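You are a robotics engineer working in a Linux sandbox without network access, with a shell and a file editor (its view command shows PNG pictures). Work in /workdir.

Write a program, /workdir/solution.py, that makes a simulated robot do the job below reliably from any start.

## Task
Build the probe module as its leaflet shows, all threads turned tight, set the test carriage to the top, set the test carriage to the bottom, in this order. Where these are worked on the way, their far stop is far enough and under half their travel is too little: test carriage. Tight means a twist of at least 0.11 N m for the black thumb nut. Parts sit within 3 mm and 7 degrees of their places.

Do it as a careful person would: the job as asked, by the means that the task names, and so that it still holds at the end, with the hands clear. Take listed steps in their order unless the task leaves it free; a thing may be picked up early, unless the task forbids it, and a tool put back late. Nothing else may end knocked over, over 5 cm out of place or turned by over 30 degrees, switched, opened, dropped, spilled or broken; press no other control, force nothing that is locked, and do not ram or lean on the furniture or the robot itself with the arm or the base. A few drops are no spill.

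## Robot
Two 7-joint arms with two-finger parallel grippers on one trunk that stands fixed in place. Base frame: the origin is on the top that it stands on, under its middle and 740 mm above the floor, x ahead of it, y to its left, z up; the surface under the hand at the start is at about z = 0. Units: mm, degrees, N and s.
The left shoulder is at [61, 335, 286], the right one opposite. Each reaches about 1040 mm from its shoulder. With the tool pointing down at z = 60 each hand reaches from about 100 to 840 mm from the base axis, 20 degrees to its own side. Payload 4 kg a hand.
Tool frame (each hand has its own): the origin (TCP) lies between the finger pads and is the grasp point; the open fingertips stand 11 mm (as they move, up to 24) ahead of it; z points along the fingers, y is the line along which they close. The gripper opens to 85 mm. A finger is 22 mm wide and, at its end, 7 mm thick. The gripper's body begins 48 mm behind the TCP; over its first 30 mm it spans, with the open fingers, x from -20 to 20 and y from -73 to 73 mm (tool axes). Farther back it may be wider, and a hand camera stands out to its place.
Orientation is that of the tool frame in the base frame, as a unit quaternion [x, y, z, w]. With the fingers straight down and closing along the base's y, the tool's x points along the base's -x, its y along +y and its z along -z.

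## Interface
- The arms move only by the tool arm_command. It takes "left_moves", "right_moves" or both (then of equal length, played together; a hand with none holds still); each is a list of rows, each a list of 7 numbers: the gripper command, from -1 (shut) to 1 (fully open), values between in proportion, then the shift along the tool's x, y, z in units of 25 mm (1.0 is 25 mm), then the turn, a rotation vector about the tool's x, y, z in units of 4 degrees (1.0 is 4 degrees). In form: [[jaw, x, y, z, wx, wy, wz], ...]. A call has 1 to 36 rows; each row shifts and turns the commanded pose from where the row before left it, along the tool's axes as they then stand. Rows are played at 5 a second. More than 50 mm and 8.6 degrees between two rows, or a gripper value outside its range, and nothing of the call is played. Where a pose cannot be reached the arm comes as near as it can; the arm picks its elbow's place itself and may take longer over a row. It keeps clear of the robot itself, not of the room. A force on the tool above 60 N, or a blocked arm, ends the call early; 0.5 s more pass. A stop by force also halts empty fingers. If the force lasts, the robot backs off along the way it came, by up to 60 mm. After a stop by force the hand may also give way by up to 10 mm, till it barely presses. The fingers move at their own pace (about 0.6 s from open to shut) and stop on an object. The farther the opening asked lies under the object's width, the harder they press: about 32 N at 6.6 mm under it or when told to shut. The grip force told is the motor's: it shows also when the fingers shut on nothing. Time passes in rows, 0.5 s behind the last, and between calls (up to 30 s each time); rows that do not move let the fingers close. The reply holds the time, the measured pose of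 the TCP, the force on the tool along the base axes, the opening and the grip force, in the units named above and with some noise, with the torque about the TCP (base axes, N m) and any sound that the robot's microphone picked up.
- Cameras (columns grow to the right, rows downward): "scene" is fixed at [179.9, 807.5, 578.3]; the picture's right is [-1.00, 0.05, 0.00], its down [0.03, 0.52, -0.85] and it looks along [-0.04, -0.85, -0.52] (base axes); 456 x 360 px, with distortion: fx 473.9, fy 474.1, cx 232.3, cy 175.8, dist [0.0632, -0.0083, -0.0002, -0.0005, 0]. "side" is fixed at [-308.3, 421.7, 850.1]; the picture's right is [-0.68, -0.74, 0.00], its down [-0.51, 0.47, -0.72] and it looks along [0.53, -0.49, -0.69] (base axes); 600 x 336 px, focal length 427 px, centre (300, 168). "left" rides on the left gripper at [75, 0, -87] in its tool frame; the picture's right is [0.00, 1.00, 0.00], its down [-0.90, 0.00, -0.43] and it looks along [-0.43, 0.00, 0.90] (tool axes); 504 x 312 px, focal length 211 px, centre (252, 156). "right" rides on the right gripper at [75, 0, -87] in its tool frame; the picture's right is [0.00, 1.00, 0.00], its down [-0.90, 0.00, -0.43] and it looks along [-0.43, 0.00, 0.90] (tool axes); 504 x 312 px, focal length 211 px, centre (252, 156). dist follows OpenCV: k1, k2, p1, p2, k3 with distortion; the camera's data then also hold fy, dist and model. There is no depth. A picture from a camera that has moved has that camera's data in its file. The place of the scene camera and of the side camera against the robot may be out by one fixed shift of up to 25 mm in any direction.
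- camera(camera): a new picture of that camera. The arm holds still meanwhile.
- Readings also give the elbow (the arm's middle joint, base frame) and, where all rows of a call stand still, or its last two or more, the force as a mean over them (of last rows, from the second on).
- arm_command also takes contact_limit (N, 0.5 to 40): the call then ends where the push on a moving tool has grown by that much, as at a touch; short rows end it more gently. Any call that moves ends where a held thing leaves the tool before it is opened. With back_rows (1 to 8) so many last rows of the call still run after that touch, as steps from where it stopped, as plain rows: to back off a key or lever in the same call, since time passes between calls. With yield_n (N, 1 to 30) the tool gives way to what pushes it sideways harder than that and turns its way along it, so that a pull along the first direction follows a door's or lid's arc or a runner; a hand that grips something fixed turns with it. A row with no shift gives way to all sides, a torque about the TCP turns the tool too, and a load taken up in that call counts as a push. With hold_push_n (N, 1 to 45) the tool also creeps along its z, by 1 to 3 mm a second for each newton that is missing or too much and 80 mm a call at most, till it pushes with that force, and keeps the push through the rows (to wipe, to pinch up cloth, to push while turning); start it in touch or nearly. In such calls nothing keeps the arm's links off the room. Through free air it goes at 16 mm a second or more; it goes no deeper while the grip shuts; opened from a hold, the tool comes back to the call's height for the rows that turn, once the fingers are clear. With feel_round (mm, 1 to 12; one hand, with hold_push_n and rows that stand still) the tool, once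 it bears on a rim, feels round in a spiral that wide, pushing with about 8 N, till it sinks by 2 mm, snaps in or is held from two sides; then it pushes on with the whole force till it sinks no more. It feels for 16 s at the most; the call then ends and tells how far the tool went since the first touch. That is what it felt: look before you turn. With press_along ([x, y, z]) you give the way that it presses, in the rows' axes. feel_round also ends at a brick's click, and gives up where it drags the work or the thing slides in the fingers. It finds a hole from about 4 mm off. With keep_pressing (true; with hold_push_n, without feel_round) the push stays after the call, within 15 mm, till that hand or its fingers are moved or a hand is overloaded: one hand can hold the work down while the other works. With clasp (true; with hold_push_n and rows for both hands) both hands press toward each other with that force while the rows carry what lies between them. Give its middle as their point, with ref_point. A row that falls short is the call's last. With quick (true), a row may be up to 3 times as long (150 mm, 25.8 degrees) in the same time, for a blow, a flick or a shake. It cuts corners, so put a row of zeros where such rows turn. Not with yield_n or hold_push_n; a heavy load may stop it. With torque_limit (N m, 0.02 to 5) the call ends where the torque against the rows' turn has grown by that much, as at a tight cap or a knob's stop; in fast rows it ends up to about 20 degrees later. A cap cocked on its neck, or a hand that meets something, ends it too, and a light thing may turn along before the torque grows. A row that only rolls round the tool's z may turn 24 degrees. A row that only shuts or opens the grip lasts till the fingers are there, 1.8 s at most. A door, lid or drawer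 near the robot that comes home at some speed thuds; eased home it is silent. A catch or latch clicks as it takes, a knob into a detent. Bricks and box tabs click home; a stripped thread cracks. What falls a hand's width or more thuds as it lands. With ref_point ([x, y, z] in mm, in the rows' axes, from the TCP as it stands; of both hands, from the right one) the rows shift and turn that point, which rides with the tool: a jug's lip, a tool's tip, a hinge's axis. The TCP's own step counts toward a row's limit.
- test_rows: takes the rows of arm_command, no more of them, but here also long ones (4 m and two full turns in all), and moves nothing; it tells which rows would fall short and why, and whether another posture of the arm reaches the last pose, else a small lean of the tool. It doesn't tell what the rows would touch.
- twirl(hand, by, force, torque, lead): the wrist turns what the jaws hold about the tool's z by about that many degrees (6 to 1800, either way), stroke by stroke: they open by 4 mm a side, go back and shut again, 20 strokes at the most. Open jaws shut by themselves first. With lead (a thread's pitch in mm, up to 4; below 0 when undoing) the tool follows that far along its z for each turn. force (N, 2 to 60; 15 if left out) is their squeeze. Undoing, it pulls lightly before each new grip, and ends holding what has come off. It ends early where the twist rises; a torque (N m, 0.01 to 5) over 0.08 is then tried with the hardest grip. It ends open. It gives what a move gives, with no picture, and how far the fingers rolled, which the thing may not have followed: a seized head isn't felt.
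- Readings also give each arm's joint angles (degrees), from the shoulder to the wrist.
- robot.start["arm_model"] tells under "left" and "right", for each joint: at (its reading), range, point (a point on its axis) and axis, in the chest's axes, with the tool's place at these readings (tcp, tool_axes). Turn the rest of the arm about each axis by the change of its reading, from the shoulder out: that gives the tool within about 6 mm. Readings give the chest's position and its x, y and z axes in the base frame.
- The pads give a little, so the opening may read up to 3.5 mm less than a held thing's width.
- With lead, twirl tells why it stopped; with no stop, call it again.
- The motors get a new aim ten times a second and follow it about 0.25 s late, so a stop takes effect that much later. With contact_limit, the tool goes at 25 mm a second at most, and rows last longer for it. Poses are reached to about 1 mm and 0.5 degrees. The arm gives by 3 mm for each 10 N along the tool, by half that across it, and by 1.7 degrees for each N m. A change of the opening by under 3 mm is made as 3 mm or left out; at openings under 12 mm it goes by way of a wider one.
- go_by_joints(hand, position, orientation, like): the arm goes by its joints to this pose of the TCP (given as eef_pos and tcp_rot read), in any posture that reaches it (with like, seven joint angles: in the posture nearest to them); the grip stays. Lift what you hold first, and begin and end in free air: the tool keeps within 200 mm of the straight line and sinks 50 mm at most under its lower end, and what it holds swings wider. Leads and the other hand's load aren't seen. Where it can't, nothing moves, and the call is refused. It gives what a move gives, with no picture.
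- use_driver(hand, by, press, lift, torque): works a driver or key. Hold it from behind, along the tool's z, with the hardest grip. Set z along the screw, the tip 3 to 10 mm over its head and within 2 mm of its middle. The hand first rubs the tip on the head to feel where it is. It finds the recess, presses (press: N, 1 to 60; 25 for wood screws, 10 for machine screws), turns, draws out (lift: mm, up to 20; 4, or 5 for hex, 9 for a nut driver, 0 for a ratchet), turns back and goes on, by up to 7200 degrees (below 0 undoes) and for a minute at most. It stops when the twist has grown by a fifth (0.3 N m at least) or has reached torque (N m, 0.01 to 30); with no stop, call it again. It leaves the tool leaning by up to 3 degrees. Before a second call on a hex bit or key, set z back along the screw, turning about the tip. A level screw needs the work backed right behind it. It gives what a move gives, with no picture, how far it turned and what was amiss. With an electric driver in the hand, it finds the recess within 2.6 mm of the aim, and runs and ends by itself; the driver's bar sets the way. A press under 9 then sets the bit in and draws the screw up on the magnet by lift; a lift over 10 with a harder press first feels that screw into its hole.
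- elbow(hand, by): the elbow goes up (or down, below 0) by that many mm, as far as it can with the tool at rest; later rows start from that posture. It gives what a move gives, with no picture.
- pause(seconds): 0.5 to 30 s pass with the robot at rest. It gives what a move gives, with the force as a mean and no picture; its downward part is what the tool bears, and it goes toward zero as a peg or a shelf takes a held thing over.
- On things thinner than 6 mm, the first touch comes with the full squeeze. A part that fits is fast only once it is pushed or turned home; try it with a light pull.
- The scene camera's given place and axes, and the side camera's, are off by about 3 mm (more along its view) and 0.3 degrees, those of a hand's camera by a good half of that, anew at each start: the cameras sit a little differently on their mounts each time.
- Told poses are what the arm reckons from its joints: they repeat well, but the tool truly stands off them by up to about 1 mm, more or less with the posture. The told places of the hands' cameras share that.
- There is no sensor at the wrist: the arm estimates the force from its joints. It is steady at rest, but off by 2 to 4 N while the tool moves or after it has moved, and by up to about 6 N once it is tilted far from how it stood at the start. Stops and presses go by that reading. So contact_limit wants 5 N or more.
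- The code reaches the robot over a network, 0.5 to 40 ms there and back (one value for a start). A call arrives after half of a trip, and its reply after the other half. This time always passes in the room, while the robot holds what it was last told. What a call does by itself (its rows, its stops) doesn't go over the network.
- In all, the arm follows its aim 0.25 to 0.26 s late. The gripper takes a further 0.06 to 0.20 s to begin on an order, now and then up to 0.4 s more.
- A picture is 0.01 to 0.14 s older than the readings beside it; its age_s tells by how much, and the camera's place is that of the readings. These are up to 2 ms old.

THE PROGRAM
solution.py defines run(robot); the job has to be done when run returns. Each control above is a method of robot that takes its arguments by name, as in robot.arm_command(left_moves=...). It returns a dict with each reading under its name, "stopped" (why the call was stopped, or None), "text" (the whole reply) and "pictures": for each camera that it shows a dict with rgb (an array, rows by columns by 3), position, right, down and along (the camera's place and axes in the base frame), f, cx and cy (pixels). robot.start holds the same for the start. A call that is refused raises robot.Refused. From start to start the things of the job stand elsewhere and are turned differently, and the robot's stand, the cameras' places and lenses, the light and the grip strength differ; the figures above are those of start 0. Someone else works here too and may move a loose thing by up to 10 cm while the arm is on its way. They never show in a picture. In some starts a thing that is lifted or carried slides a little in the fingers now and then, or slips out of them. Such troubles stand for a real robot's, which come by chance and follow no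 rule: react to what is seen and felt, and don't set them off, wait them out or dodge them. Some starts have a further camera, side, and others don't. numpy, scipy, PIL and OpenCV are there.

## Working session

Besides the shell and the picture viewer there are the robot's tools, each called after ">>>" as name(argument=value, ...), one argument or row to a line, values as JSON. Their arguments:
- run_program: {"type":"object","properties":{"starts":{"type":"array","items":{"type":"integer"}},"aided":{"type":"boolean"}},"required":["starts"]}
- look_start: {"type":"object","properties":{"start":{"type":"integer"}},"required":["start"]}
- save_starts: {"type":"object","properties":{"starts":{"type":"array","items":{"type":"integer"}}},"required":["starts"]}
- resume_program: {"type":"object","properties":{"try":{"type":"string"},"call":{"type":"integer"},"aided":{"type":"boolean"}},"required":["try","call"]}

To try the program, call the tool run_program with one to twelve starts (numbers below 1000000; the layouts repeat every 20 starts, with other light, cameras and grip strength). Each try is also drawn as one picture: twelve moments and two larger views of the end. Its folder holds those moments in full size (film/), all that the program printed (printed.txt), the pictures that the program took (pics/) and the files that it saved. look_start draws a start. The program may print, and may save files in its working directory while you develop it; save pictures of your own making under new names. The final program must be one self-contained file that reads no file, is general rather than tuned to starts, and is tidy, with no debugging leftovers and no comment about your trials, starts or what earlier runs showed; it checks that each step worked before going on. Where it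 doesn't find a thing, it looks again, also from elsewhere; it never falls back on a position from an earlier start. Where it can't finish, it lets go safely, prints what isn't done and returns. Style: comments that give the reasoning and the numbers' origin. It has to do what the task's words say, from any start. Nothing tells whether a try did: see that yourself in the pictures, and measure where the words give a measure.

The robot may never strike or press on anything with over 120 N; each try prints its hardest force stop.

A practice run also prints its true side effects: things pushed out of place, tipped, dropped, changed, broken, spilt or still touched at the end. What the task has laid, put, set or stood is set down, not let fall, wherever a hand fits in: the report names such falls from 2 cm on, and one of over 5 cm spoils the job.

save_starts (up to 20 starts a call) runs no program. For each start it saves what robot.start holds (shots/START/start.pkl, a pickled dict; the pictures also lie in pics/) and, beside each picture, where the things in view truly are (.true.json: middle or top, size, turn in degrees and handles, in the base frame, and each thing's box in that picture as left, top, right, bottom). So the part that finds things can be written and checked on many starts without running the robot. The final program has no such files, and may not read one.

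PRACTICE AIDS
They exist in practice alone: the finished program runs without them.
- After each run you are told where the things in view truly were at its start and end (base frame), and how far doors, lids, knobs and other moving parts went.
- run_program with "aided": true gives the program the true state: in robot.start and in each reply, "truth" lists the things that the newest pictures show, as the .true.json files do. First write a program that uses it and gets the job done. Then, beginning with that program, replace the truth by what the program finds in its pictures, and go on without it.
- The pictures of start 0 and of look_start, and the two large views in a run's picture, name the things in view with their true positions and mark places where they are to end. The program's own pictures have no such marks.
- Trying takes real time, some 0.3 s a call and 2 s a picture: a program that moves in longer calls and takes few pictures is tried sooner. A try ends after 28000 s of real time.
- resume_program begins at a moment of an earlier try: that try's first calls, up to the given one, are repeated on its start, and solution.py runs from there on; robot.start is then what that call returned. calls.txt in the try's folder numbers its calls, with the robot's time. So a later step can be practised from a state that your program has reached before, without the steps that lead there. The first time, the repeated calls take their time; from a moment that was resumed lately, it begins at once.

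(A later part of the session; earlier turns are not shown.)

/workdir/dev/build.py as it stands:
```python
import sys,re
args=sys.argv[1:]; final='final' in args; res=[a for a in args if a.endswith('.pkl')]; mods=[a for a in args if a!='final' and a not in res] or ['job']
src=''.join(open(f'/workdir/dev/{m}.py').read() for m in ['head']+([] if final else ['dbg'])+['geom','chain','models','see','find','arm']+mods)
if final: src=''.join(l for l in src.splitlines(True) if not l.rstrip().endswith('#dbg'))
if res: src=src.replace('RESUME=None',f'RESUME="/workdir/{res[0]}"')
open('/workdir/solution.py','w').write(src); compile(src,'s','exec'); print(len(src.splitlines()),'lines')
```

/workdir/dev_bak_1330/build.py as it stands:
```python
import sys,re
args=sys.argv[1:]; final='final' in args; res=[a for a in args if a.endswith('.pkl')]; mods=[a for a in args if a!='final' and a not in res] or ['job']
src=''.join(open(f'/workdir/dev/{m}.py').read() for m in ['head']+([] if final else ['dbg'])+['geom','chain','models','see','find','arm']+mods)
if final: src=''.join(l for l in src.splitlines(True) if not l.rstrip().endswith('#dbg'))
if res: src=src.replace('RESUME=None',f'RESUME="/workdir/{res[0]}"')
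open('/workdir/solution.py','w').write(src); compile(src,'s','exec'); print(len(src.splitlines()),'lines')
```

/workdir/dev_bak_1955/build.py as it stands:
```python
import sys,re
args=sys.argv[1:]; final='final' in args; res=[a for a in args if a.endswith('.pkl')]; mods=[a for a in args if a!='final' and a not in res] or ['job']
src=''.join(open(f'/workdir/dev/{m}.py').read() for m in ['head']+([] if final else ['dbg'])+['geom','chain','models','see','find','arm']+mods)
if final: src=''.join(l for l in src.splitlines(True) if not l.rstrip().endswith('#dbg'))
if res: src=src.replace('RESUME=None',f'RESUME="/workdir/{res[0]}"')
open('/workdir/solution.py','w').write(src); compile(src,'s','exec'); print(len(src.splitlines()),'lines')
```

```bash
cd /workdir && cat dev/models.py dev/see.py
```

```text
# ----------------------------------------------------------------------------- what there is
# All sizes were measured on the things themselves, in close pictures from the hand cameras.

# The test stand's frame has its origin on the bench under the middle of the carriage's plate, x toward the column.
PLATE, STUD_TOP, STUD_X = 55.0, 132.0, 49.0
HOLE_X, SLOT_X, POCKET_X = -24.4, -3.2, 21.0
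HANDLE = np.array([84.0, -58.0, 51.0])
TRAVEL = 150.0
NEXT_DOOR = 280.0    # from this y on, beyond a line of tape, lies somebody else's kit

CARRIAGE = Shape([
    box(-64, 64, -31, 31, 45, PLATE),
    box(SLOT_X - 4.1, SLOT_X + 4.1, -21.2, 21.2, PLATE, 64, well=(1.3, 18.4)),
    box(POCKET_X - 17.4, POCKET_X + 17.4, -17.4, 17.4, PLATE, 61.5, well=(14.4, 14.4)),
    rod(3.1, PLATE, STUD_TOP, at=(-STUD_X, 0)),
    rod(3.1, PLATE, STUD_TOP, at=(STUD_X, 0)),
    box(64, 112.4, -20.3, 20.3, 45, 54),
    box(112.4, 133.7, -39.5, 39.5, 45, 103, "black"),
    rod(7.7, 33.8, 77.3, "red", at=HANDLE[[0, 2]], axes=turn(X, 90)),
], 2.5, marks=[ring(7.15, PLATE, 1.5, (HOLE_X, 0))])

COLUMN = Shape([
    box(95.5, 170, -60, 60, 0, 9.6, "black"),
    box(141, 158, -25, 25, 9.6, 275, "black"),
    box(112.4, 163.5, -42, 42, 275, 283.5, "black"),
    rod(5, 9.6, 275, at=(125, 28)),
    rod(5, 9.6, 275, at=(125, -28)),
], 4)

STAND = Shape(CARRIAGE.solids + COLUMN.solids, 4)

# The stand is bolted to its bench, which fills a corner of the room.
WALLS = Shape([box(-700, 600, -700, -500, 0, 1200), box(388, 600, -700, 900, 0, 1200)], 400)

# A card that leans back by 30 degrees from its foot.
LEAFLET = Shape([box(0, 2, -210, 210, 0, 306, "paper", axes=turn(Y, 30))], 8)

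# What the robot itself has on the bench, in the base frame: the mast with its bracket, and the arms' feet.
# A foot's radius is 56 mm, but the robot refuses to come as near to it as that.
MAST = Shape([rod(54, 0, 70), box(-80, 72, -54, 54, 70, 104), box(-300, 10, -35, 35, 104, 900)], 15)
ARM_FOOT = Shape([rod(68, -290, 55)], 15)

# A part's frame has its origin in the middle of its underside and is turned as the stand's is once it is in place.
# The fingers close along its y axis, on the first solid of its shape.
#   period: the turn that leaves it the same (0 for a round one)
#   rests: the other ways it can lie on the bench, as degrees that it is tipped about its y axis (below 0: its x axis)
#   low: how far down the fingertips may go, so that they stay clear of the plate when it is home
#   seat, mouth: the height of its origin when home, and when it first meets what takes it
#   push: the force that brings it home, in N
Kind = namedtuple("Kind", "name shape period rests low seat mouth push", defaults=[(), 0, 0, 0, 0])

BUSH = Kind("guide bush", Shape([rod(10.8, 10, 20, "brass", bore=4.4), rod(6.7, 0, 10, "brass")]),
            0, (90, 180), 12, PLATE - 10, PLATE, 15)
PLUNGER = Kind("plunger", Shape([rod(8.8, 34.3, 44.3, "red"), rod(3.9, 0, 34.3), rod(3.4, 44.3, 56)]),
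               0, (84,), 36, PLATE - 24.3, PLATE + 10, 6)
SPRING = Kind("spring", Shape([rod(6.1, 0, 34, "blue")], 1.0, mesh=6),
              0, (90,), 10, PLATE + 20, PLATE + 32, 5)
BOARD = Kind("sensor board", Shape([box(-0.8, 0.8, -18, 18, 0, 40, "green"), box(-2.3, 2.3, -6, 6, 19, 31, "black")],
                                   coats=[box(-1, 1, -18, 18, 0, 7, "brass")]),
             180, (90,), 19, PLATE, 64, 15)
MOTOR = Kind("motor", Shape([box(-13.4, 13.4, -13.4, 13.4, 5.5, 24, "black"),
                             box(-13.6, 13.6, -13.6, 13.6, 24, 30, "steel"),
                             box(-13.6, 13.6, -13.6, 13.6, 0, 5.5), rod(2.5, 30, 42)]),
             90, (90,), 13, PLATE, 61.5, 12)
WHEEL = Kind("encoder wheel", Shape([rod(10.5, 0, 11.5, "yellow", bore=2.7)]),
             0, (90,), 2.5, PLATE + 33, PLATE + 42, 28)
# A tube is as grey as the bench, so its dark bore is made much of.
TUBE = Kind("spacer tube", Shape([rod(7.45, 0, 58, "steel", bore=3.75), rod(3.75, 58, 58.02, "dark")]),
            0, (90,), 34, PLATE, STUD_TOP, 6)
COVER = Kind("cover", Shape([box(-62, 62, -28, 28, 0, 60.7, "white")], 2.5,
                            marks=[ring(3.7, 60.7, 1, (x, 0)) for x in (-STUD_X, STUD_X)]),
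             180, (90, -90), 38, PLATE, STUD_TOP - 58, 8)
# A nut slides 10 mm down its stud before the thread takes; turning then brings it onto the cover.
NUT = Kind("thumb nut", Shape([rod(9.7, 4, 14, "black", bore=3.2), rod(6, 0, 4, "black")]),
           0, (90, 180), 3, STUD_TOP - 10, STUD_TOP, 5)
NUT_TIGHT, THREAD_PITCH = PLATE + 60.7, 1.0

# Fine details that tell a part's ends apart: the motor's shiny shaft and its four screws, and the vents in the cover.
BRIGHT, DARK = cv2.MORPH_TOPHAT, cv2.MORPH_BLACKHAT
TELLS = {MOTOR: [(lattice([0], [0], np.arange(33, 42, 2)), BRIGHT),
                 (lattice([-10.3, 10.3], [-10.3, 10.3], [30]), DARK)],
         COVER: [(lattice(np.linspace(-20, 20, 7), [-28, 28], [33, 39.5, 46]), DARK)]}

# The wooden holder's frame is that of the sensor board that stands in it.
HOLDER = Kind("holder", Shape([
    box(-96, -60, -18, 18, 0, 24, "wood"),
    box(-60, -7.7, -18, 18, 0, 5.3, "wood"),
    box(-7.7, 7.7, -25, 25, 0, 14, "wood", well=(2.4, 19.9)),
], 2.5, marks=[ring(4.9, 24, 1.5, (-78, 0))]), 360, (), 5)

# Whatever else stands about, such as the small modules of the kit next door.
STRANGER = Kind("other thing", Shape([rod(14, 0, 28, "odd")], 3), 0)

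# The leaflet's steps 2 to 10: each part, and how far along the plate it goes.
STEPS = [(BUSH, HOLE_X), (PLUNGER, HOLE_X), (SPRING, HOLE_X), (BOARD, SLOT_X), (MOTOR, POCKET_X), (WHEEL, POCKET_X),
         (TUBE, STUD_X), (TUBE, -STUD_X), (COVER, 0.0), (NUT, STUD_X), (NUT, -STUD_X)]


def width(kind, grip=None):
    """How far apart the pads are on a part. `grip` is its pose in the tool frame; it may be held by its ends."""
    if grip and abs(grip.z[1]) > 0.9:
        return np.ptp(kind.shape.skin[:, 2])
    return 2 * kind.shape.solids[0].half[1]


def resting(kind, tipped=0):
    """The pose of a part that rests on the bench at the origin, tipped by so many degrees."""
    pose = Pose(R=turn(X if tipped < 0 else Y, float(tipped)))
    x, y, _ = pose @ kind.shape.middle * bool(tipped)
    return pose.shifted([-x, -y, -(pose @ kind.shape.skin)[:, 2].min()])


class Part(Thing):
    """A part, or a sighting of one with its score.

    A traced one was put there by hand or found after a fall, so it is not mistaken for a look-alike later.
    One that has come to rest at an odd angle or height keeps the views that it was found in.
    """

    def __init__(self, kind, pose, score=0.0, traced=False):
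        super().__init__(kind.shape, pose)
        self.kind, self.score, self.traced, self.views = kind, score, traced, []

    @property
    def leeway(self):
        if self.views or self.aloft:
            return [2, 4, 4]
        # A lying plunger may rest on its head alone or on its rod too.
        return [0.7, 2, 2] if self.kind is PLUNGER and self.lying else super().leeway

    @property
    def lying(self):
        return 20 < self.pose.tilt < 160

    @property
    def in_holder(self):
        return self.kind is BOARD and not self.lying and self.foot < 3

    @property
    def top(self):
        return self.pose @ (self.shape.skin[:, 2].max() * UP)

    def overlaps(self, other):
        """Whether the two cannot both be there."""
        apart = np.linalg.norm(self.middle - other.middle)
        if apart < 10 or np.linalg.norm(self.pose @ self.shape.centre[0] - other.pose @ other.shape.centre[0]) < 10:
            return True
        if apart < 70 and STRANGER in (self.kind, other.kind) and (self.lying or other.lying):
            return clearance(self.shape, [self.pose], [other])[0] < 0
        return apart < 70 and min(self.distance(other.middle), other.distance(self.middle)) < 3


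def fingertip(opening):
    """How far the fingertips stand ahead of the TCP: the fingers swing on links of 57.5 mm."""
    return np.sqrt(57.5 ** 2 - (opening / 2 - 5.7) ** 2) - 33


@lru_cache(None)
def gripper(opening):
    """The hand in the tool frame: pads, knuckles and linkage, then the body, its plug, and the two cameras on it."""
    h, t = opening / 2, fingertip(opening)
    solids = []
    for side in (1, -1):
        solids += [box(-11, 11, side * h, side * (h + 7), t - 37.5, t),
                   box(-9, 9, side * (h + 7), side * (h + 13), t - 40, t - 15),
                   box(-20, 20, side * (h + 1), side * (h + 16), -60, t - 37),
                   box(-14, 14, side * (h + 16), side * (h + 32), -70, t - 42)]
    wide = max(63, h + 32)
    solids += [box(-20, 20, -wide, wide, -100, -48), rod(38, -190, -100), box(-55, -30, -17, 17, -116, -80),
               box(65, 98, -12, 12, -112, -80), box(38, 65, -8, 8, -126, -98), box(38, 81, -45, 45, -163, -135)]
    return Shape(solids, 6)


# ----------------------------------------------------------------------------- seeing

def finger_edges():
    """The sharp edges of the wide-open fingers and of the palm, in the tool frame."""
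    lines = np.array([((11, 44, 7.6), (11, 49, 7.6)), ((-9, 42.85, 11.15), (7, 42.85, 11.2)),
                      ((-11, 42.85, -24), (-11, 42.85, 8)), ((11, 44.2, -24), (11, 44.15, 7)),
                      ((11, 49.4, -24), (11, 49.4, 0)), ((11, 45, -26.45), (11, 49, -26.45)),
                      ((12, 8.5, -49.6), (12, 14.5, -49.6)), ((12, 1.5, -51.25), (12, 6.5, -49.9))])
    return joined([stroke(*line * [1, side, 1], 1.2) for line in lines for side in (1, -1)])


def in_sight(eye, points, things):
    """Which points can be seen from an eye past these things."""
    seen = np.ones(len(points), bool)
    if things and len(points):
        middles = np.array([thing.middle for thing in things]) - eye
        along = np.maximum(middles @ unit(points - eye).T, 0)
        passing = (middles ** 2).sum(1)[:, None] - along ** 2
        for thing, near in zip(things, passing < np.square([[thing.shape.radius + 2] for thing in things])):
            near &= seen
            if near.any():
                back = thing.pose.inverse
                seen[near] = thing.shape.hit(back @ eye, back @ points[near], 0.7).min(1) > 1
    return seen


Edges = namedtuple("Edges", "points pixels normals")


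class View:
    """A picture, the true place of the camera that took it, and the hand that shows in it."""

    def __init__(self, picture, camera, own=()):
        self.picture, self.camera, self.own = picture, camera, list(own)
        self.rgb, self.f = np.asarray(picture["rgb"], np.float32), picture["f"]
        self.centre = np.array([picture["cx"], picture["cy"]]) - 0.5    # the told centre counts from the pixels' corner
        self.size = np.array(self.rgb.shape[1::-1])
        self.filled = {}

    def suited_to(self, thing):
        """The view in which a thing shows as one body: the bright gaps between a spring's coils are filled."""
        radius = min(round(thing.shape.mesh / 2 * self.f / np.linalg.norm(thing.middle - self.camera.p)), 6)
        if radius and radius not in self.filled:
            rgb = cv2.morphologyEx(self.rgb, cv2.MORPH_OPEN, disc(radius))
            self.filled[radius] = View({**self.picture, "rgb": rgb}, self.camera, self.own)
        return self.filled.get(radius, self)

    def project(self, points):
        local = (points - self.camera.p) @ self.camera.R
        return local[..., :2] / np.maximum(local[..., 2:], 1) * self.f + self.centre

    def inside(self, pixels):
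        return ((pixels > 3) & (pixels < self.size - 4)).all(-1)

    def shows(self, points, others=()):
        """Which points lie in the picture with neither the hand nor one of the other things before them."""
        seen = self.inside(self.project(points))
        seen[seen] = in_sight(self.camera.p, points[seen], [*self.own, *others])
        return seen

    def read(self, layer, points, others=()):
        """The values that a layer of the picture has at those of some points that show."""
        columns, rows = self.project(points[self.shows(points, others)]).round().astype(int).T
        return layer[rows, columns]

    def edges(self, points, ways):
        """Edge points in the picture; those of edges that point at the camera are left out."""
        pixels = self.project(points)
        along = self.project(points + 0.1 * ways) - pixels
        keep = np.linalg.norm(along, axis=1) * np.linalg.norm(points - self.camera.p, axis=1) > 0.03 * self.f
        return Edges(points[keep], pixels[keep], unit(along[keep])[:, ::-1] * [1, -1])

    def outline(self, thing, others=()):
        """The edges of a thing that should show in the picture."""
        eye = thing.pose.inverse @ self.camera.p
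        points, ways = thing.shape.outline(eye)
        seen = thing.shape.hit(eye, points).min(1) > 1
        points, ways = thing.pose @ points[seen], ways[seen] @ thing.pose.R.T
        seen = self.shows(points, others)
        return self.edges(points[seen], ways[seen])

    @cached_property
    def gradient(self):
        smooth = cv2.GaussianBlur(self.rgb, (0, 0), 0.6)
        return cv2.Scharr(smooth, -1, 1, 0) / 32, cv2.Scharr(smooth, -1, 0, 1) / 32

    @cached_property
    def faint(self):
        """The gradient below which an edge is not told from grain and soft shadows: three times the usual one."""
        gx, gy = self.gradient
        return float(np.sqrt(9 * np.median((gx * gx + gy * gy).sum(2)) + 4))

    @cached_property
    def grain(self):
        """The edge direction at each pixel as (cos, sin) of twice its angle, fading where the edge is faint."""
        gx, gy = self.gradient
        xx, yy, xy = (gx * gx).sum(2), (gy * gy).sum(2), (gx * gy).sum(2)
        return np.dstack([xx - yy, 2 * xy]) / (xx + yy + self.faint ** 2)[..., None]

    @cached_property
    def rays(self):
        """The sight line of each pixel, in the base frame."""
        pixels = (np.dstack(np.meshgrid(*map(np.arange, self.size))) - self.centre) / self.f
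        return (pixels @ self.camera.R[:, :2].T + self.camera.z).astype(np.float32)

    @cached_property
    def level_grain(self):
        """The same for the heading that each pixel's edge has in the room if it is a level one."""
        across = np.arctan2(self.grain[..., 1], self.grain[..., 0]) / 2
        along = np.dstack([-np.sin(across), np.cos(across)]) @ self.camera.R[:, :2].T
        level = along * self.rays[..., 2:] - self.rays * along[..., 2:]
        twice = 2 * np.arctan2(level[..., 1], level[..., 0])
        strength = np.linalg.norm(self.grain, axis=2, keepdims=True)
        return (np.dstack([np.cos(twice), np.sin(twice)]) * strength).astype(np.float32)

    def agreement(self, edges, shifts, grain=None):
        """For each shift of a thing, how well (-1 to 1) each edge point lies on an edge of its own direction."""
        nx, ny = edges.normals.T
        found = sample(self.grain if grain is None else grain, self.project(edges.points + shifts[:, None]))
        return found[..., 0] * (nx * nx - ny * ny) + found[..., 1] * 2 * nx * ny

    def offsets(self, edges, reach):
        """How far along its normal each point has to go to the picture's nearest edge, and how sure that edge is."""
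        steps = np.arange(-reach - 0.5, reach + 0.6, 0.25)
        where = edges.pixels[:, None] + steps[:, None] * edges.normals[:, None]
        gx, gy = (sample(g, where, cv2.INTER_CUBIC) for g in self.gradient)
        nx, ny = edges.normals.T[..., None, None]
        across, along = np.linalg.norm(gx * nx + gy * ny, axis=2), np.linalg.norm(gx * ny - gy * nx, axis=2)
        # An edge is a peak of the gradient across it; a parabola through three samples places it between them.
        middle = across[:, 2:-2]
        peak = (middle >= across[:, 1:-3]) & (middle > across[:, 3:-1]) & (middle > 2 * along[:, 2:-2])
        merit = peak * np.sqrt(middle) * np.exp(-(steps[2:-2] / reach) ** 2)
        best = merit.argmax(1) + 2
        before, top, after = (across[np.arange(len(best)), best + k] for k in (-2, 0, 2))
        between = np.clip((before - after) / 2 / np.minimum(before - 2 * top + after, -1e-6), -1, 1)
        return steps[best] + between / 2, (merit.max(1) > 0) * top ** 2 / (top ** 2 + 4 * self.faint ** 2)


def disc(radius):
    return cv2.getStructuringElement(cv2.MORPH_ELLIPSE, (2 * max(1, round(radius)) + 1,) * 2)


def sample(image, pixels, how=cv2.INTER_LINEAR):
    return cv2.remap(image, pixels.astype(np.float32), None, how)


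def fit(pose, edges_at, views, spread, axes=np.eye(3), reaches=(3, 2, 1.5, 1.5)):
    """Moves a pose till the edges that `edges_at(pose, view)` gives lie on the pictures' edges.

    `spread` is how far off the pose may be: mm along the `axes`, then degrees about them.
    """
    prior = np.diag(1 / np.square(spread, dtype=float))
    step = np.zeros(6)
    fitted = pose
    for reach in reaches:
        normal, pull = prior.copy(), -prior @ step
        for view in views:
            edges = edges_at(fitted, view)
            if len(edges.points) < 4:
                continue
            offset, sure = view.offsets(edges, reach)
            # An edge is good to 0.3 px, and some four neighbouring points share their error.
            weight = sure / (1 + (offset / (0.3 * reach)) ** 2) ** 2 / (4 * 0.3 ** 2)
            local = view.camera.inverse @ edges.points
            slope = np.column_stack([edges.normals, -(edges.normals * local[:, :2]).sum(1) / local[:, 2]])
            slope = slope * view.f / local[:, 2:] @ view.camera.R.T
            jacobian = np.hstack([slope @ axes, np.radians(np.cross(edges.points - fitted.p, slope) @ axes)])
            normal += jacobian.T @ (jacobian * weight[:, None])
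            pull += jacobian.T @ (weight * offset)
        step += np.linalg.solve(normal, pull)
        fitted = Pose(pose.p + axes @ step[:3], turn(axes @ step[3:], 1) @ pose.R)
    return fitted


def camera_mount(pictures, nominal):
    """Where a hand's camera truly sits on the tool, from where the open fingers show in its pictures."""
    points, ways = finger_edges()
    points, ways = nominal.inverse @ points, ways @ nominal.R
    views = [View(picture, Pose()) for picture in pictures]
    # The mount is off by about 1 mm across the view, 2 mm along it and 0.1 degrees.
    shifts = lattice(np.arange(-4, 4.1, 0.5), np.arange(-4, 4.1, 0.5), np.arange(-7, 7.1))
    score = sum(view.agreement(view.edges(points, ways), shifts).mean(1) for view in views)
    seen = fit(Pose(shifts[score.argmax()]), lambda pose, view: view.edges(pose @ points, ways), views,
               [1, 1, 2, 0.1, 0.1, 0.1])
    return nominal @ seen.inverse


def match(thing, views, others=(), shifts=np.zeros((1, 3))):
    """For each shift of a thing, the share of its outline that the pictures bear out; a glimpse counts for less."""
    total, count = np.zeros(len(shifts)), 0
    for view in views:
        edges = view.outline(thing, others)
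        n = len(edges.points)
        if n:
            every = n // 60 + 1 if len(shifts) > 1 else 1
            total += n * view.agreement(Edges(*(column[::every] for column in edges)), shifts).mean(1)
            count += n
    return total / max(count, 50)


def evenness(thing, views, others):
    """1 if a thing's outline is borne out in every direction, down to 0 if not: two lines do not make a tube."""
    directions = turn(UP, np.arange(0, 180.0, 45))[:, :2, 0]
    worst = usual = 0.0
    for view in views:
        edges = view.outline(thing, others)
        if len(edges.points):
            borne = view.agreement(edges, np.zeros((1, 3)))[0]
            weights = (directions @ edges.normals.T) ** 4
            worst += len(borne) * ((weights @ borne + 3 * borne.mean()) / (weights.sum(1) + 3)).min()
            usual += borne.sum()
    # A real thing's worst direction is borne out about three quarters as well as its usual one.
    return np.sqrt(np.clip(worst / max(0.75 * usual, 1), 0, 1))


def refine(thing, views, others, spread, axes=np.eye(3), search=4.0, swing=0.0):
    """The thing's pose by these pictures, looked for within `search` mm and `swing` degrees of its present one."""
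    step = max(0.8, search / 6)
    shifts = lattice(*[np.arange(-search, search + 0.1, step) if s > 1 else [0] for s in spread[:3]]) @ axes.T
    turns = int(np.radians(swing) * thing.shape.radius / step / 1.5)
    tries = []
    for yaw in np.arange(-turns, turns + 1) * swing / max(turns, 1):
        turned = turn(axes[:, 2], yaw) @ thing.pose.R
        pose = Pose(thing.middle - turned @ thing.shape.middle, turned)
        scores = match(Thing(thing.shape, pose), views, others, shifts)
        scores -= 1e-4 * (np.linalg.norm(shifts, axis=1) + abs(yaw))    # a tie goes to the smallest change
        tries.append((scores.max(), pose.shifted(shifts[scores.argmax()])))
    start = max(tries, key=lambda t: t[0])[1]
    return fit(start, lambda pose, view: view.outline(Thing(thing.shape, pose), others), views, spread, axes)
```

```bash
cd /workdir && cat dev/find.py
```

```text
# ----------------------------------------------------------------------------- finding things

# Hue and its leeway in degrees, and the saturation from which it counts; both are taken against the bench's grey.
HUES = {"red": (4, 14, 0.25), "wood": (31, 8, 0.2), "yellow": (36.5, 6, 0.3), "brass": (43.5, 6, 0.3),
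        "green": (85, 45, 0.1), "blue": (-138, 25, 0.1), "paper": (27, 35, 0.045)}
# The lightness, against the bench's, at which a grey begins to count, and at which it counts in full.
GREYS = {"black": (0.68, 0.45), "dark": (0.9, 0.55), "steel": (0.3, 0.55), "white": (1.0, 1.15)}


def ramp(value, none, full):
    return np.clip((value - none) / (full - none), 0, 1)


class Cues:
    """A view read for paints and for level edges, leaving out the pixels that show a known thing."""

    def __init__(self, view, things, floor=0.0):
        self.view = view
        rays = view.rays[1::3, 1::3].reshape(-1, 3)
        spots = view.camera.p + rays * (floor + 8 - view.camera.p[2]) / np.minimum(rays[:, 2:], -0.1)
        bare = (rays[:, 2] < -0.1) & in_sight(view.camera.p, spots, view.own + things)
        self.bare = cv2.resize(bare.reshape(-1, view.size[0] // 3).astype(np.float32), view.size.tolist())
        grey = np.median(view.rgb[self.bare >= self.bare.max() / 2], axis=0)
        r, g, b = cv2.split(cv2.GaussianBlur(view.rgb, (0, 0), 0.8) / grey)
        self.light, warm, leafy = (r + g + b) / 3, r - (g + b) / 2, 0.866 * (g - b)
        self.hue = np.degrees(np.arctan2(leafy, warm))
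        self.saturation = np.hypot(warm, leafy) / (self.light + 0.15)
        self.layers = {}

    def likeness(self, cue, where=...):
        """How much each pixel looks like a paint (0 to 1), or like a level edge with that heading (-1 to 1)."""
        light, saturation = self.light[where], self.saturation[where]
        if cue in HUES:
            hue, leeway, least = HUES[cue]
            off = np.abs(wrap(self.hue[where] - hue))
            return ramp(off, 1.5 * leeway, leeway / 2) * ramp(saturation, 0.6 * least, 1.3 * least)
        if cue in GREYS:
            return ramp(saturation, 0.25, 0.12) * ramp(light, *GREYS[cue])
        if cue == "odd":
            return np.maximum(ramp(saturation, 0.1, 0.2), ramp(np.abs(light - 1), 0.15, 0.3))
        return self.view.level_grain[where] @ np.float32([np.cos(np.radians(2 * cue)), np.sin(np.radians(2 * cue))])

    @cached_property
    def crisp(self):
        """The share of sharp edges about each pixel of the bare bench, without the rims of the known things."""
        inner = cv2.erode(self.bare, np.ones((5, 5))) ** 4
        return cv2.blur(np.linalg.norm(self.view.grain, axis=2) ** 3 * inner, (7, 7))

    def layer(self, cue):
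        """The likeness where the bench is bare, and that mask, as one picture."""
        if cue not in self.layers:
            self.layers[cue] = np.dstack([self.likeness(cue) * self.bare, self.bare]).astype(np.float32)
        return self.layers[cue]


def votes(cues, probes, step, size):
    """How well some probes (a point and its cue) are borne out when shifted to each cell of a level grid."""
    total = np.zeros((size[1], size[0], 2), np.float32)
    for picture in cues:
        view = picture.view
        lens = np.array([[view.f, 0, view.centre[0]], [0, view.f, view.centre[1]], [0, 0, 1]]) @ view.camera.R.T
        for point, cue in probes:
            homography = lens @ np.column_stack([step * X, step * Y, point - view.camera.p])
            total += cv2.warpPerspective(picture.layer(cue), homography, size,
                                         flags=cv2.WARP_INVERSE_MAP | cv2.INTER_LINEAR)
    # Cells that are hidden in most pictures count for less.
    return total[..., 0] / (total[..., 1] + 0.4 * len(probes))


def probes_from_above(shape, pose):
    """The paints that show from above, and two dozen points on the upper level edges with their rough headings."""
    eye = pose.inverse @ (pose.p + 2000 * UP)
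    points, ways = shape.outline(eye)
    ways, height = ways @ pose.R.T, (pose @ points)[:, 2] - (pose @ shape.skin)[:, 2].min()
    keep = (shape.hit(eye, points, -0.5).min(1) > 1) & (np.abs(ways[:, 2]) < 0.5) & (height > 0.4 * height.max())
    headings = np.round(np.degrees(np.arctan2(ways[:, 1], ways[:, 0])) / 22.5) % 8 * 22.5
    edges = list(zip(pose @ points[keep], headings[keep]))[::keep.sum() // 24 + 1]
    return [(pose @ point, paint) for point, paint in shape.paints(eye)], edges


def grid_step(shape):
    return 2.5 if shape.radius < 40 else min(shape.radius / 8, 15)


def guesses(cues, shape, rest, yaws, area, count, others):
    """The poses within an area (two corners) at which a shape that rests like this stands out most."""
    step = grid_step(shape)
    size = tuple(int(n) for n in (area[1] - area[0]) / step + 1)
    poses = [Pose([*area[0], 0], turn(UP, yaw)) @ rest for yaw in yaws]
    scores = []
    for pose in poses:
        paints, edges = probes_from_above(shape, pose)
        score = votes(cues, paints, step, size)
        # Edges are about 3 mm wide in the pictures; a coarser grid would step over them.
        scores.append(np.sqrt(score * np.maximum(votes(cues, edges, step, size), 0)) if step < 3 else score)
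    scores = np.array(scores)
    best = scores.max(0)
    # A thing stands out from its surroundings; a patch of light or a line of tape does not.
    best = cv2.GaussianBlur(best, (0, 0), 0.6) - 0.8 * cv2.GaussianBlur(best, (0, 0), 5)
    rows, columns = np.nonzero((best == cv2.dilate(best, np.ones((9, 9)))) & (best > 0.08))
    order = np.argsort(-best[rows, columns])
    peaks = [poses[scores[:, j, i].argmax()].shifted([step * i, step * j, 0])
             for j, i in zip(rows[order], columns[order])]
    return [pose for pose in peaks if all(other.distance(pose @ shape.middle) > 0 for other in others)][:count]


def paint_share(thing, cues, others):
    """How far the thing has its own paints, where they show."""
    likeness = defaultdict(list)
    for picture in cues:
        found = thing.shape.paints(thing.pose.inverse @ picture.view.camera.p)
        for paint in {paint for _, paint in found}:
            points = thing.pose @ [point for point, its in found if its == paint]
            columns, rows = picture.view.project(points[picture.view.shows(points, others)]).round().astype(int).T
            likeness[paint] += picture.likeness(paint, (rows, columns)).tolist()
    return np.mean([np.mean(values) for values in likeness.values() if values] or 0.0)


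def crispness(thing, cues, others):
    """How many sharp edges there are about a thing: over 0.25 for a real one, under 0.2 for a shadow."""
    points = thing.pose @ thing.shape.skin
    return np.mean([value for picture in cues for value in picture.view.read(picture.crisp, points, others)] or 0.0)


def exposure(thing, view, others):
    """The share of a thing that a view shows; what it touches does not hide it."""
    points = thing.pose @ thing.shape.skin
    return view.shows(points + 2 * unit(view.camera.p - points), others).mean()


def framed(thing, view):
    """The share of a thing that lies within a picture's borders."""
    return view.inside(view.project(thing.pose @ thing.shape.skin)).mean()


def shows_plainly(view, thing, others):
    """Whether a view would leave no doubt about a thing: it is near, hardly hidden, and not seen edge-on."""
    pixels = cv2.contourArea(cv2.convexHull(view.project(thing.pose @ thing.shape.skin).astype(np.float32)))
    return np.linalg.norm(view.camera.p - thing.middle) < 290 and pixels > 150 and exposure(thing, view, others) > 0.7


def appraise(thing, cues, others, search, swing):
    """Fits a thing to the six pictures that show it best; scores (up to 1) how well edges and paints bear it out."""
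    shown = np.array([exposure(thing, picture.view, others) for picture in cues])
    worth = shown / [np.linalg.norm(picture.view.camera.p - thing.middle) for picture in cues]
    cues = [cues[i] for i in np.argsort(-worth)[:6] if shown[i]]
    views = [picture.view.suited_to(thing) for picture in cues]
    spread = [4, 4, *thing.leeway, 5 if swing else 0.01]
    thing.pose = refine(thing, views, others, spread, search=search, swing=swing)
    if search > 10:
        thing.pose = refine(thing, views, others, spread, search=search / 3, swing=swing / 3)
    outline = match(thing, views, others)[0] * evenness(thing, views, others)
    # The cover is white only where the light falls on it. Once it is known to be about, its large outline is enough.
    paint = 1 if thing.shape is COVER.shape and thing.traced else paint_share(thing, cues, others)
    return outline * (0.3 + 0.7 * paint) * ramp(shown.max(), -0.2, 0.5)


def evidence(part, views, others):
    """How much some views speak for a part's lying this way round. What would be hidden does not count."""
    total = 0.0
    for view in views:
        if part.kind is WHEEL:
            # Its top has 18 slots. They make the lightness ripple by 4 % or more, if seen squarely and from nearby.
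            points, line = part.pose @ ring(8.2, 11.5, 0.4)[0], view.camera.p - part.top
            if angle(part.pose.z, line) < 65 and view.shows(points, others).all():
                light = sample(view.rgb, view.project(points)[None], cv2.INTER_CUBIC)[0].sum(1)
                ripple = 2 * np.abs(np.fft.rfft(light / light.sum())[17:20]).max()
                DBG.ripples.append((round(float(ripple),3),round(angle(part.pose.z, line)),round(np.linalg.norm(line))))  #dbg
                total += 1 if ripple > 0.025 else -float(angle(part.pose.z, line) < 45 and np.linalg.norm(line) < 200)
        elif part.kind in TELLS:
            light = view.rgb.sum(2) / np.median(view.rgb.sum(2))
            scale = view.f / np.linalg.norm(part.middle - view.camera.p)
            for points, shade in TELLS[part.kind]:
                # They are under 4.6 mm wide and stand out by 0.2 to 1 of the usual lightness; grain by under 0.1.
                detail = cv2.dilate(cv2.morphologyEx(light, shade, disc(2.3 * scale)), disc(1.2 * scale))
                points = part.pose @ points
                total += (view.read(detail, points + 4 * unit(view.camera.p - points), [*others, part]) - 0.12).sum()
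        else:
            edges = view.outline(part, others)
            # An edge that is not there agrees by up to 0.15 by chance.
            total += (view.agreement(edges, np.zeros((1, 3))) - 0.15).sum() if len(edges.points) else 0
    return total


def turn_if_reversed(part, cues, others, margin=1.0):
    """Some parts look much the same end for end. Turns one round if the pictures bear that out better by a margin."""
    if part.kind not in (BUSH, MOTOR, WHEEL, COVER, NUT):
        return
    rival = Part(part.kind, part.pose @ Pose(2 * part.shape.centre[0], turn(X, 180)))
    rival.views = part.views
    if not part.lying:
        rival.pose = rival.pose.shifted((part.foot - rival.foot) * UP)
    appraise(rival, cues, others, 1.6, 0)
    views = [picture.view for picture in cues]
    DBG.ripples=[]; note('  ends',round(evidence(part, views, others),1),round(evidence(rival, views, others),1),DBG.ripples)  #dbg
    if evidence(rival, views, others) > margin * max(evidence(part, views, others), -0.1):
        part.pose = rival.pose


def tumbles(kind, step):
    """Turns about `step` degrees apart that cover the ways in which a dropped part may come to rest."""
    # The cover hangs askew on the studs or lies flat; the spring and the tubes are the same end for end.
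    for tilt in np.arange(0, {COVER: 30, SPRING: 90, TUBE: 90}.get(kind, 180) + step / 2, step):
        for heading in np.linspace(0, 360, round(360 * abs(np.sin(np.radians(tilt))) / step) or 1, endpoint=False):
            for spin in np.arange(0, min(kind.period, 180) or 1, step):
                yield turn(UP, heading) @ turn(Y, tilt) @ turn(UP, spin)
    if kind is COVER:
        for heading, tipped in lattice(np.arange(0, 180, step), kind.rests):
            yield turn(UP, heading) @ resting(kind, tipped).R


def wild_guesses(cues, kind, spot, others, count):
    """The poses, at any height and any angle, at which a part that has fallen onto a spot stands out most."""
    body, step = kind.shape.solids[0], max(2.5, kind.shape.radius / 15)
    span = np.arange(-90, 91, step)
    centres = lattice(span, span, np.arange(step / 2, STUD_TOP + 35, step)) + spot * [1, 1, 0]
    # It rests on something, and it has its paint wherever it is seen from.
    room = np.min([thing.distance(centres) for thing in others if thing.distance(spot) < 250], 0)
    centres = centres[(room > 0) & (np.minimum(room, centres[:, 2]) < kind.shape.radius + 5)]
    paint, seen, grains = np.zeros(len(centres)), np.full(len(centres), 0.3), []
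    for picture in cues:
        view = picture.view.suited_to(Thing(kind.shape, Pose(spot)))
        scale = view.f / np.linalg.norm(spot - view.camera.p)
        likeness = cv2.GaussianBlur(picture.likeness(body.paint), (0, 0), 3 * scale)
        shown = view.shows(centres, others)
        paint[shown] += likeness[tuple(view.project(centres[shown]).round().astype(int).T[::-1])]
        seen += shown
        # Edges that known things account for are left out, and the others widened to the grid's step.
        novel = np.ones(view.rgb.shape[:2], np.float32)
        for thing in others:
            for pixel in view.outline(thing, [other for other in others if other is not thing]).pixels:
                cv2.circle(novel, pixel.round().astype(int).tolist(), 2, 0.3, -1)
        grains.append((view, cv2.GaussianBlur(view.grain * novel[..., None], (0, 0), step * scale / 2)))
    paint = paint / seen * (seen > 2)
    merit = paint / paint.max() - np.linalg.norm((centres - spot)[:, :2], axis=1) / 200
    # A colour narrows the places down ten times better than a grey does.
    keep = np.argsort(-merit)[:25000 if body.paint in ("steel", "white") else 2500]
    found = []
    for R in tumbles(kind, max(10, np.degrees(2.5 * step / kind.shape.radius))):
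        pose, score = Pose(centres[keep[0]] - R @ body.centre, R), 0
        for view, grain in grains:
            edges = view.outline(Thing(kind.shape, pose))
            if len(edges.points):
                edges = Edges(*(column[::len(column) // 30 + 1] for column in edges))
                score = score + view.agreement(edges, centres[keep] - centres[keep[0]], grain).mean(1)
        score = score * (0.3 + 0.7 * paint[keep])
        found.append((score.max(), Pose(centres[keep[score.argmax()]] - R @ body.centre, R)))
    return [pose for _, pose in sorted(found, key=lambda pair: -pair[0])[:count]]


def mirage(part, other, cues):
    """Whether a part may be another at the wrong depth, as a nut passes for a tube's top."""
    def apart(a, b):
        return max(np.linalg.norm(picture.view.project(a) - picture.view.project(b)) for picture in cues)

    if other.traced and other.lying:
        return apart(part.middle, other.middle) < 8
    return other.score > part.score and apart(part.top, other.top) < 4 and not part.overlaps(other)
< truncated lines 261-294 >
...        found = [(appraise(thing, cues, others, 30, 12), thing) for thing in found]
            note('big',[(round(float(s),2),t.pose.p.round().tolist(),round(t.pose.yaw,1)) for s,t in found])  #dbg
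            found = [(score, thing) for score, thing in found
                     if all(other.distance(thing.middle) > 20 for other in others if other.shape is shape)]
            score, thing = max(found, key=lambda pair: pair[0], default=(0, None))
            return thing if score > LIKELY else None

        stand = best(STAND, np.arange(0, 360.0, 15), REACHED, self.fixed)
        if stand:
            self.stand = Pose(stand.pose.p * [1, 1, 0], turn(UP, stand.pose.yaw))
            self.carriage = Thing(CARRIAGE, self.stand)
            self.fixed += [Thing(COLUMN, self.stand), Thing(WALLS, self.stand)]
            # Leaflets face the robot, and stand partly out of its reach.
            while leaflet := best(LEAFLET, np.arange(-45, 46.0, 15), REACHED * [1.1, 1.55], self.steady):
                self.fixed.append(leaflet)
        return bool(stand)

    @property
    def steady(self):
        """The things that nobody else moves."""
        return self.fixed + [self.carriage] + self.seated

    @property
    def raised(self):
        return self.carriage.pose.p[2]

    def move_carriage(self, pose):
        """Takes note of a new pose of the carriage, with all that is built on it."""
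        change, self.carriage.pose = pose @ self.carriage.pose.inverse, pose
        for part in self.seated:
            part.pose = change @ part.pose

    def follow_carriage(self, views):
        """Takes the carriage's height from views that clearly show a new one, and tells whether they did.

        It runs so lightly that it may be lifted unawares.
        """
        before = self.carriage.pose

        def fit_about(height, leeway):
            shifts = lattice([-1.5, 0, 1.5], [-1.5, 0, 1.5], leeway)
            self.move_carriage(Pose([*before.p[:2], height], before.R))
            scores = match(self.carriage, views, self.fixed + self.seated, shifts)
            return scores.max(), height + shifts[scores.argmax(), 2]

        # At its true height it scores about 0.6, or 0.4 if half hidden; no other height does 0.3 better by chance.
        held = fit_about(before.p[2], [-2, 0, 2])[0]
        heights = np.arange(4, TRAVEL, 10) if held < 0.4 else ()
        score, height = max((fit_about(height, np.arange(-4, 5, 2)) for height in heights), default=(0, 0))
        shifted = score > max(0.35, held + 0.3)
        DBG.follow=(held,score,height)  #dbg
        if shifted: note('FOLLOW',round(held,2),round(score,2),height,true('carriage'))  #dbg
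        self.move_carriage(Pose([*before.p[:2], height], before.R) if shifted else before)
        return shifted

    def by_carriage(self, part):
        """Whether a part is so near the carriage's track that raising the carriage gives a hand more room."""
        return not part.aloft and CARRIAGE.distance(self.stand.inverse @ part.middle) < 90

    def seated_at(self, kind, x):
        return next((part for part in self.seated
                     if part.kind is kind and abs((self.stand.inverse @ part.pose.p)[0] - x) < 10), None)

    def seat(self, part, x):
        """Takes note that a part is on its way home at x; it is given the pose that it has there."""
        yaw = part.pose.yaw - self.stand.yaw
        yaw -= wrap(yaw, min(part.kind.period, 180) or 1)
        part.pose, part.views = self.carriage.pose @ Pose([x, 0, part.kind.seat], turn(UP, yaw)), []
        self.seated.append(part)

    def wanted(self, kind):
        """How many of a kind should still be standing about."""
        if kind is HOLDER:
            return 1
        return sum(step[0] is kind for step in STEPS) - sum(part.kind is kind for part in self.seated)

    @property
    def loose(self):
        """The sightings that are believed, best first: none where a better one is, and spare ones only where likely."""
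        chosen, ranked = [], sorted(self.sightings, key=lambda part: -part.score - part.traced)
        for spare in (False, True):
            for part in ranked:
                alike = sum(other.kind is part.kind for other in chosen)
                needed = part.kind is STRANGER or alike < self.wanted(part.kind)
                if (needed or spare and part.score > LIKELY) and not any(map(part.overlaps, chosen)):
                    chosen.append(part)
        return chosen

    def things(self, *but):
        return [thing for thing in self.steady + self.loose if thing not in but]

    def best(self, kind):
        return next((part for part in self.loose if part.kind is kind), None)

    def update(self, views, area, sought=None):
        """Reads some views for what stands within an area, in place of what was thought to stand where they show."""
        self.follow_carriage(views)
        others, before = self.steady, self.loose

        def in_view(part):
            screens = others + [other for other in before if not other.overlaps(part)]
            within = (area[0] < part.middle[:2]).all() and (part.middle[:2] < area[1]).all()
            return within and any(framed(part, view) > 0.9 and exposure(part, view, screens) > 0.45 for view in views)

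        stale = [part for part in self.sightings if in_view(part) and not part.traced]
        self.sightings = [part for part in self.sightings if part not in stale]
        # The large things go first, since they hide the small ones; what is left unexplained is somebody else's.
        for kinds in ([HOLDER, COVER], [BUSH, PLUNGER, SPRING, BOARD, MOTOR, WHEEL, NUT, TUBE], [STRANGER]):
            cues = [Cues(view, others) for view in views]
            for kind in [kind for kind in kinds if self.wanted(kind) or kind is STRANGER]:
                self.weigh([Part(kind, part.pose, part.score) for part in stale if part.kind is kind], cues, others)
                for tipped in (0, *kind.rests):
                    likely = sum(part.kind is kind and part.score > LIKELY for part in self.sightings)
                    if not tipped or kind is sought or likely < self.wanted(kind):
                        self.weigh(self.proposals(kind, tipped, cues, area, others), cues, others)
            others = others + [part for part in self.loose if part.kind in kinds and part.score > LIKELY]

    def in_doubt(self, part):
        """Whether a part may have fallen, and has not been looked at from several sides since."""
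        return not part.traced and (part.lying or part.kind in self.strays)

    def trace(self, kind, views, spot):
        """Reads views from several sides of a part that seems to have fallen to a spot, and settles how it rests."""
        self.update(views, square(spot, 120), kind)
        part = self.best(kind)
        if part and self.in_doubt(part) and part.score > LIKELY and np.linalg.norm(part.middle - spot) < 30:
            part.traced = True
            turn_if_reversed(part, [Cues(view, self.steady) for view in views], self.things(part))

    def find_fallen(self, fallen, views, spot):
        """Reads views from several sides for a part that has fallen onto a spot, or even into its seat."""
        kind, before = fallen.kind, [part for part in self.loose if part.score > LIKELY]
        self.update(views, square(spot, 200), kind)
        known = [part for part in self.sightings if part.score > LIKELY
                 and any(other.kind is part.kind and other.overlaps(part) for other in before)]
        others = self.steady + known
        level = [part.pose for part in self.sightings
                 if part.kind is kind and part not in others and part.score > LIKELY]
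        seats = [x for its, x in STEPS if its is kind and not self.seated_at(kind, x)]
        cues, found = [Cues(view, self.steady) for view in views], []
        poses = [self.carriage.pose @ Pose([x, 0, z]) for x in seats for z in np.linspace(kind.seat, kind.mouth, 4)]
        for pose in [fallen.pose] + level + poses + wild_guesses(cues, kind, spot, others, 24):
            part = Part(kind, pose, traced=True)
            part.views = views
            part.pose = refine(part, [view.suited_to(part) for view in views], others, [3, 3, 3, 6, 6, 6], search=2.4)
            # It neither hangs in the air nor lies in the bench, and is not one of the parts that were there before.
            gap = min(part.foot, clearance(kind.shape, [part.pose], others)[0])
            old = any(part.overlaps(other) for other in known if other.shape.radius < 40)
            if part.foot > -3 and gap < 4 and not old:
                part.score = appraise(part, cues, others, 1.6, 0.1)
                found.append(part)
        part = max(found, key=lambda part: part.score, default=None)
        note('FOUND',*([kind.name,(self.stand.inverse@part.middle).round(1),round(part.pose.tilt),round(part.pose.yaw),round(part.score,2),'foot',round(part.foot,1),'level',len(level),'next',max([round(q.score,2) for q in found if angle(q.pose.z,part.pose.z)>25 or not q.overlaps(part)]+[0]),part.middle.round(1),true(kind.name,part.middle)] if part else ['nothing']))  #dbg
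        if not part or part.score < 0.28:
            return
        turn_if_reversed(part, cues, others)
        self.sightings = [other for other in self.sightings if other in others or not other.overlaps(part)]
        local = self.carriage.pose.inverse @ part.pose
        for x in seats:
            square_on = local.tilt < 7 and abs(wrap(local.yaw, min(kind.period, 180) or 1)) < 7
            if square_on and np.hypot(local.p[0] - x, local.p[1]) < 2.5 and kind.seat - 3 < local.p[2] < kind.mouth + 2:
                return self.seat(part, x)
        # What rests on the bench in one of the usual ways is known better by that than by its own fit.
        tipped = min((0, *kind.rests), key=lambda tipped: abs(tipped - part.pose.tilt))
        rest = Pose(R=turn(UP, bearing(part.pose.z) if part.lying else part.pose.yaw)) @ resting(kind, tipped)
        rest = rest.shifted((part.middle - rest @ part.shape.middle) * [1, 1, 0])
        if cdist(rest @ part.shape.skin, part.pose @ part.shape.skin).min(1).max() < 4 and not part.in_holder:
            part.pose, part.views = rest, []
        part.score = max(part.score, SURE)
        self.sightings.append(part)

    def confirm(self, part, views):
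        """Fits a part to close views; tells whether it is still there in the last, and no other kind fits better."""
        cues, others = [Cues(view, self.steady) for view in part.views + views], self.things(part)
        score = appraise(part, cues, others, 5 if part.traced else 3, 3 if part.lying or part.kind.period else 0)
        if score > 0.25 and (part.traced or part.pose.tilt > 20):
            # From straight above, the wrong way round may fit a sixth better than the right one.
            turn_if_reversed(part, cues, others, 1.25)
        foot = Pose([*part.middle[:2], part.foot])
        rivals = [appraise(Part(kind, foot), cues, others, 5, 0) for kind in (BUSH, PLUNGER, SPRING, WHEEL, TUBE, NUT)
                  if kind is not part.kind and self.wanted(kind) and not part.traced]
        note('  near',round(score,2),np.round(rivals,2),match(part, views[-1:], others),part.middle.round(1),round(part.pose.tilt,1),round(part.pose.yaw,1),true(part.kind.name,part.middle))  #dbg
        last = views[-1].suited_to(part)
        still_there = match(part, [last], others)[0] >= score * exposure(part, last, others) / 2
        return still_there and (score > 0.25 if part.traced else score * self.credit(part) > max([LIKELY, *rivals]))

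    def credit(self, part):
        """Next door has look-alikes, which score up to 0.45; what is seen there has to do better than they."""
        return 0.65 if (self.stand.inverse @ part.middle)[1] > NEXT_DOOR else 1.0

    def proposals(self, kind, tipped, cues, area, others):
        """Parts of a kind that may rest within an area, tipped like this. More views make more worth weighing."""
        if kind is BOARD and not tipped:
            # On edge it shows too little to be searched for, and stands only in its holder.
            return [Part(kind, holder.pose) for holder in others if holder.shape is HOLDER.shape]
        yaws = np.arange(0, 360 if tipped % 180 else kind.period or 1, 15.0)
        count = (40 if kind is STRANGER else 8) if len(cues) > 2 else (8 if kind is STRANGER else 3)
        poses = guesses(cues, kind.shape, resting(kind, tipped), yaws, area, count, others)
        # One of our parts can only have been stood next door, and at most 100 mm in.
        border = np.inf if kind is STRANGER else NEXT_DOOR + 100 * (not tipped)
        return [Part(kind, pose.shifted(support(pose @ kind.shape.middle, others) * UP))
                for pose in poses if (self.stand.inverse @ pose.p)[1] < border]

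    def weigh(self, parts, cues, others):
        """Keeps those of these parts, newly proposed or seen before, that the pictures bear out."""
        for part in parts:
            plain = any(shows_plainly(picture.view, part, others) for picture in cues)
            if part.kind is STRANGER:
                # It just loses to any part that may be in its place.
                part.score = SURE if plain else HINT
                keep = paint_share(part, cues, others) > 0.65 and crispness(part, cues, others) > 0.22
            else:
                before, swing = part.pose, 12 if part.lying or part.kind.period else 0
                score = appraise(part, cues, others, 2 * grid_step(part.shape), swing)
                score *= self.credit(part) * max(framed(part, picture.view) for picture in cues)
                # What was sure is given up only for good reason: it is also what the hands keep clear of.
                keep = score > 0.25 or not plain if part.score > SURE else score > (SURE if plain else HINT)
                # Lying, a round part is much like any small block; upside down, much like itself.
                score *= 0.8 if part.lying else 0.93 if part.pose.tilt > 90 else 1
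                if max(score,part.score)>.25 and len(cues)<3: note('     seen',part.kind.name,part.middle.round(1),round(part.pose.tilt),round(part.pose.yaw),round(score,2),round(part.score,2),plain)  #dbg
                # A poor view does not overrule a good one.
                if not plain and score < 0.75 * part.score:
                    part.pose = before
                part.score = max(score, (0.92 if score > HINT else 0.75) * part.score)
            if any(mirage(part, other, cues) for other in self.sightings):
                continue
            rivals = [other for other in self.sightings if other.kind is part.kind and other.overlaps(part)]
            if keep and all(part.score > other.score and not other.traced for other in rivals):
                self.sightings = [other for other in self.sightings if other not in rivals] + [part]
```

```bash
cd /workdir && export OMP_NUM_THREADS=1 OPENBLAS_NUM_THREADS=1 && python dev/build.py && cp -r dev dev_bak_2000 && (timeout 500 python tmp/plans.py 0 1 2 3 > /tmp/p1.txt 2>&1 & timeout 500 python tmp/t26.py > /tmp/p2.txt 2>&1; wait); tail -15 /tmp/p1.txt | cut -c1-200; tail -15 /tmp/p2.txt | cut -c1-200
```

```text
2665 lines
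0 thumb nut [60. 31.  7.] left yaw 80 lean 45 open 26 cost 22.2 tipped 0 7s
lying 1 {'name': 'red probe plunger', 'centre': [418.0, 224.0, 8.0], 'size': [18.0, 18.0, 56.0], 'yaw': 24.0, 'tilt': 86, 'foot_top_z': [-6.0, 23.0], 'box': [338, 65, 365, 83]}
1 plunger [ 73. 169.   8.] left yaw 180 lean 19 open 32 cost 16.2 tipped 0 1s
1 motor [-212. -292.   21.] left yaw -135 lean 15 open 41 cost 14.4 tipped None 0s
1 spacer tube [-249.  -66.   29.] right yaw -171 lean 15 open 29 cost 12.9 tipped None 8s
2 guide bush [139. 144.  10.] right yaw 33 lean 0 open 36 cost 10.4 tipped None 6s
2 motor [-30. -39.  21.] left yaw 74 lean 25 open 41 cost 26.5 tipped 0 3s
2 encoder wheel [-114.   -9.    6.] right yaw 9 lean 0 open 35 cost 10.5 tipped None 8s
3 sensor board [13. 50. 20.] NONE | raised: NONE 0s 0s
3 thumb nut [-64. -42.   7.] left yaw 49 lean 30 open 33 cost 14.0 tipped None 6s
```

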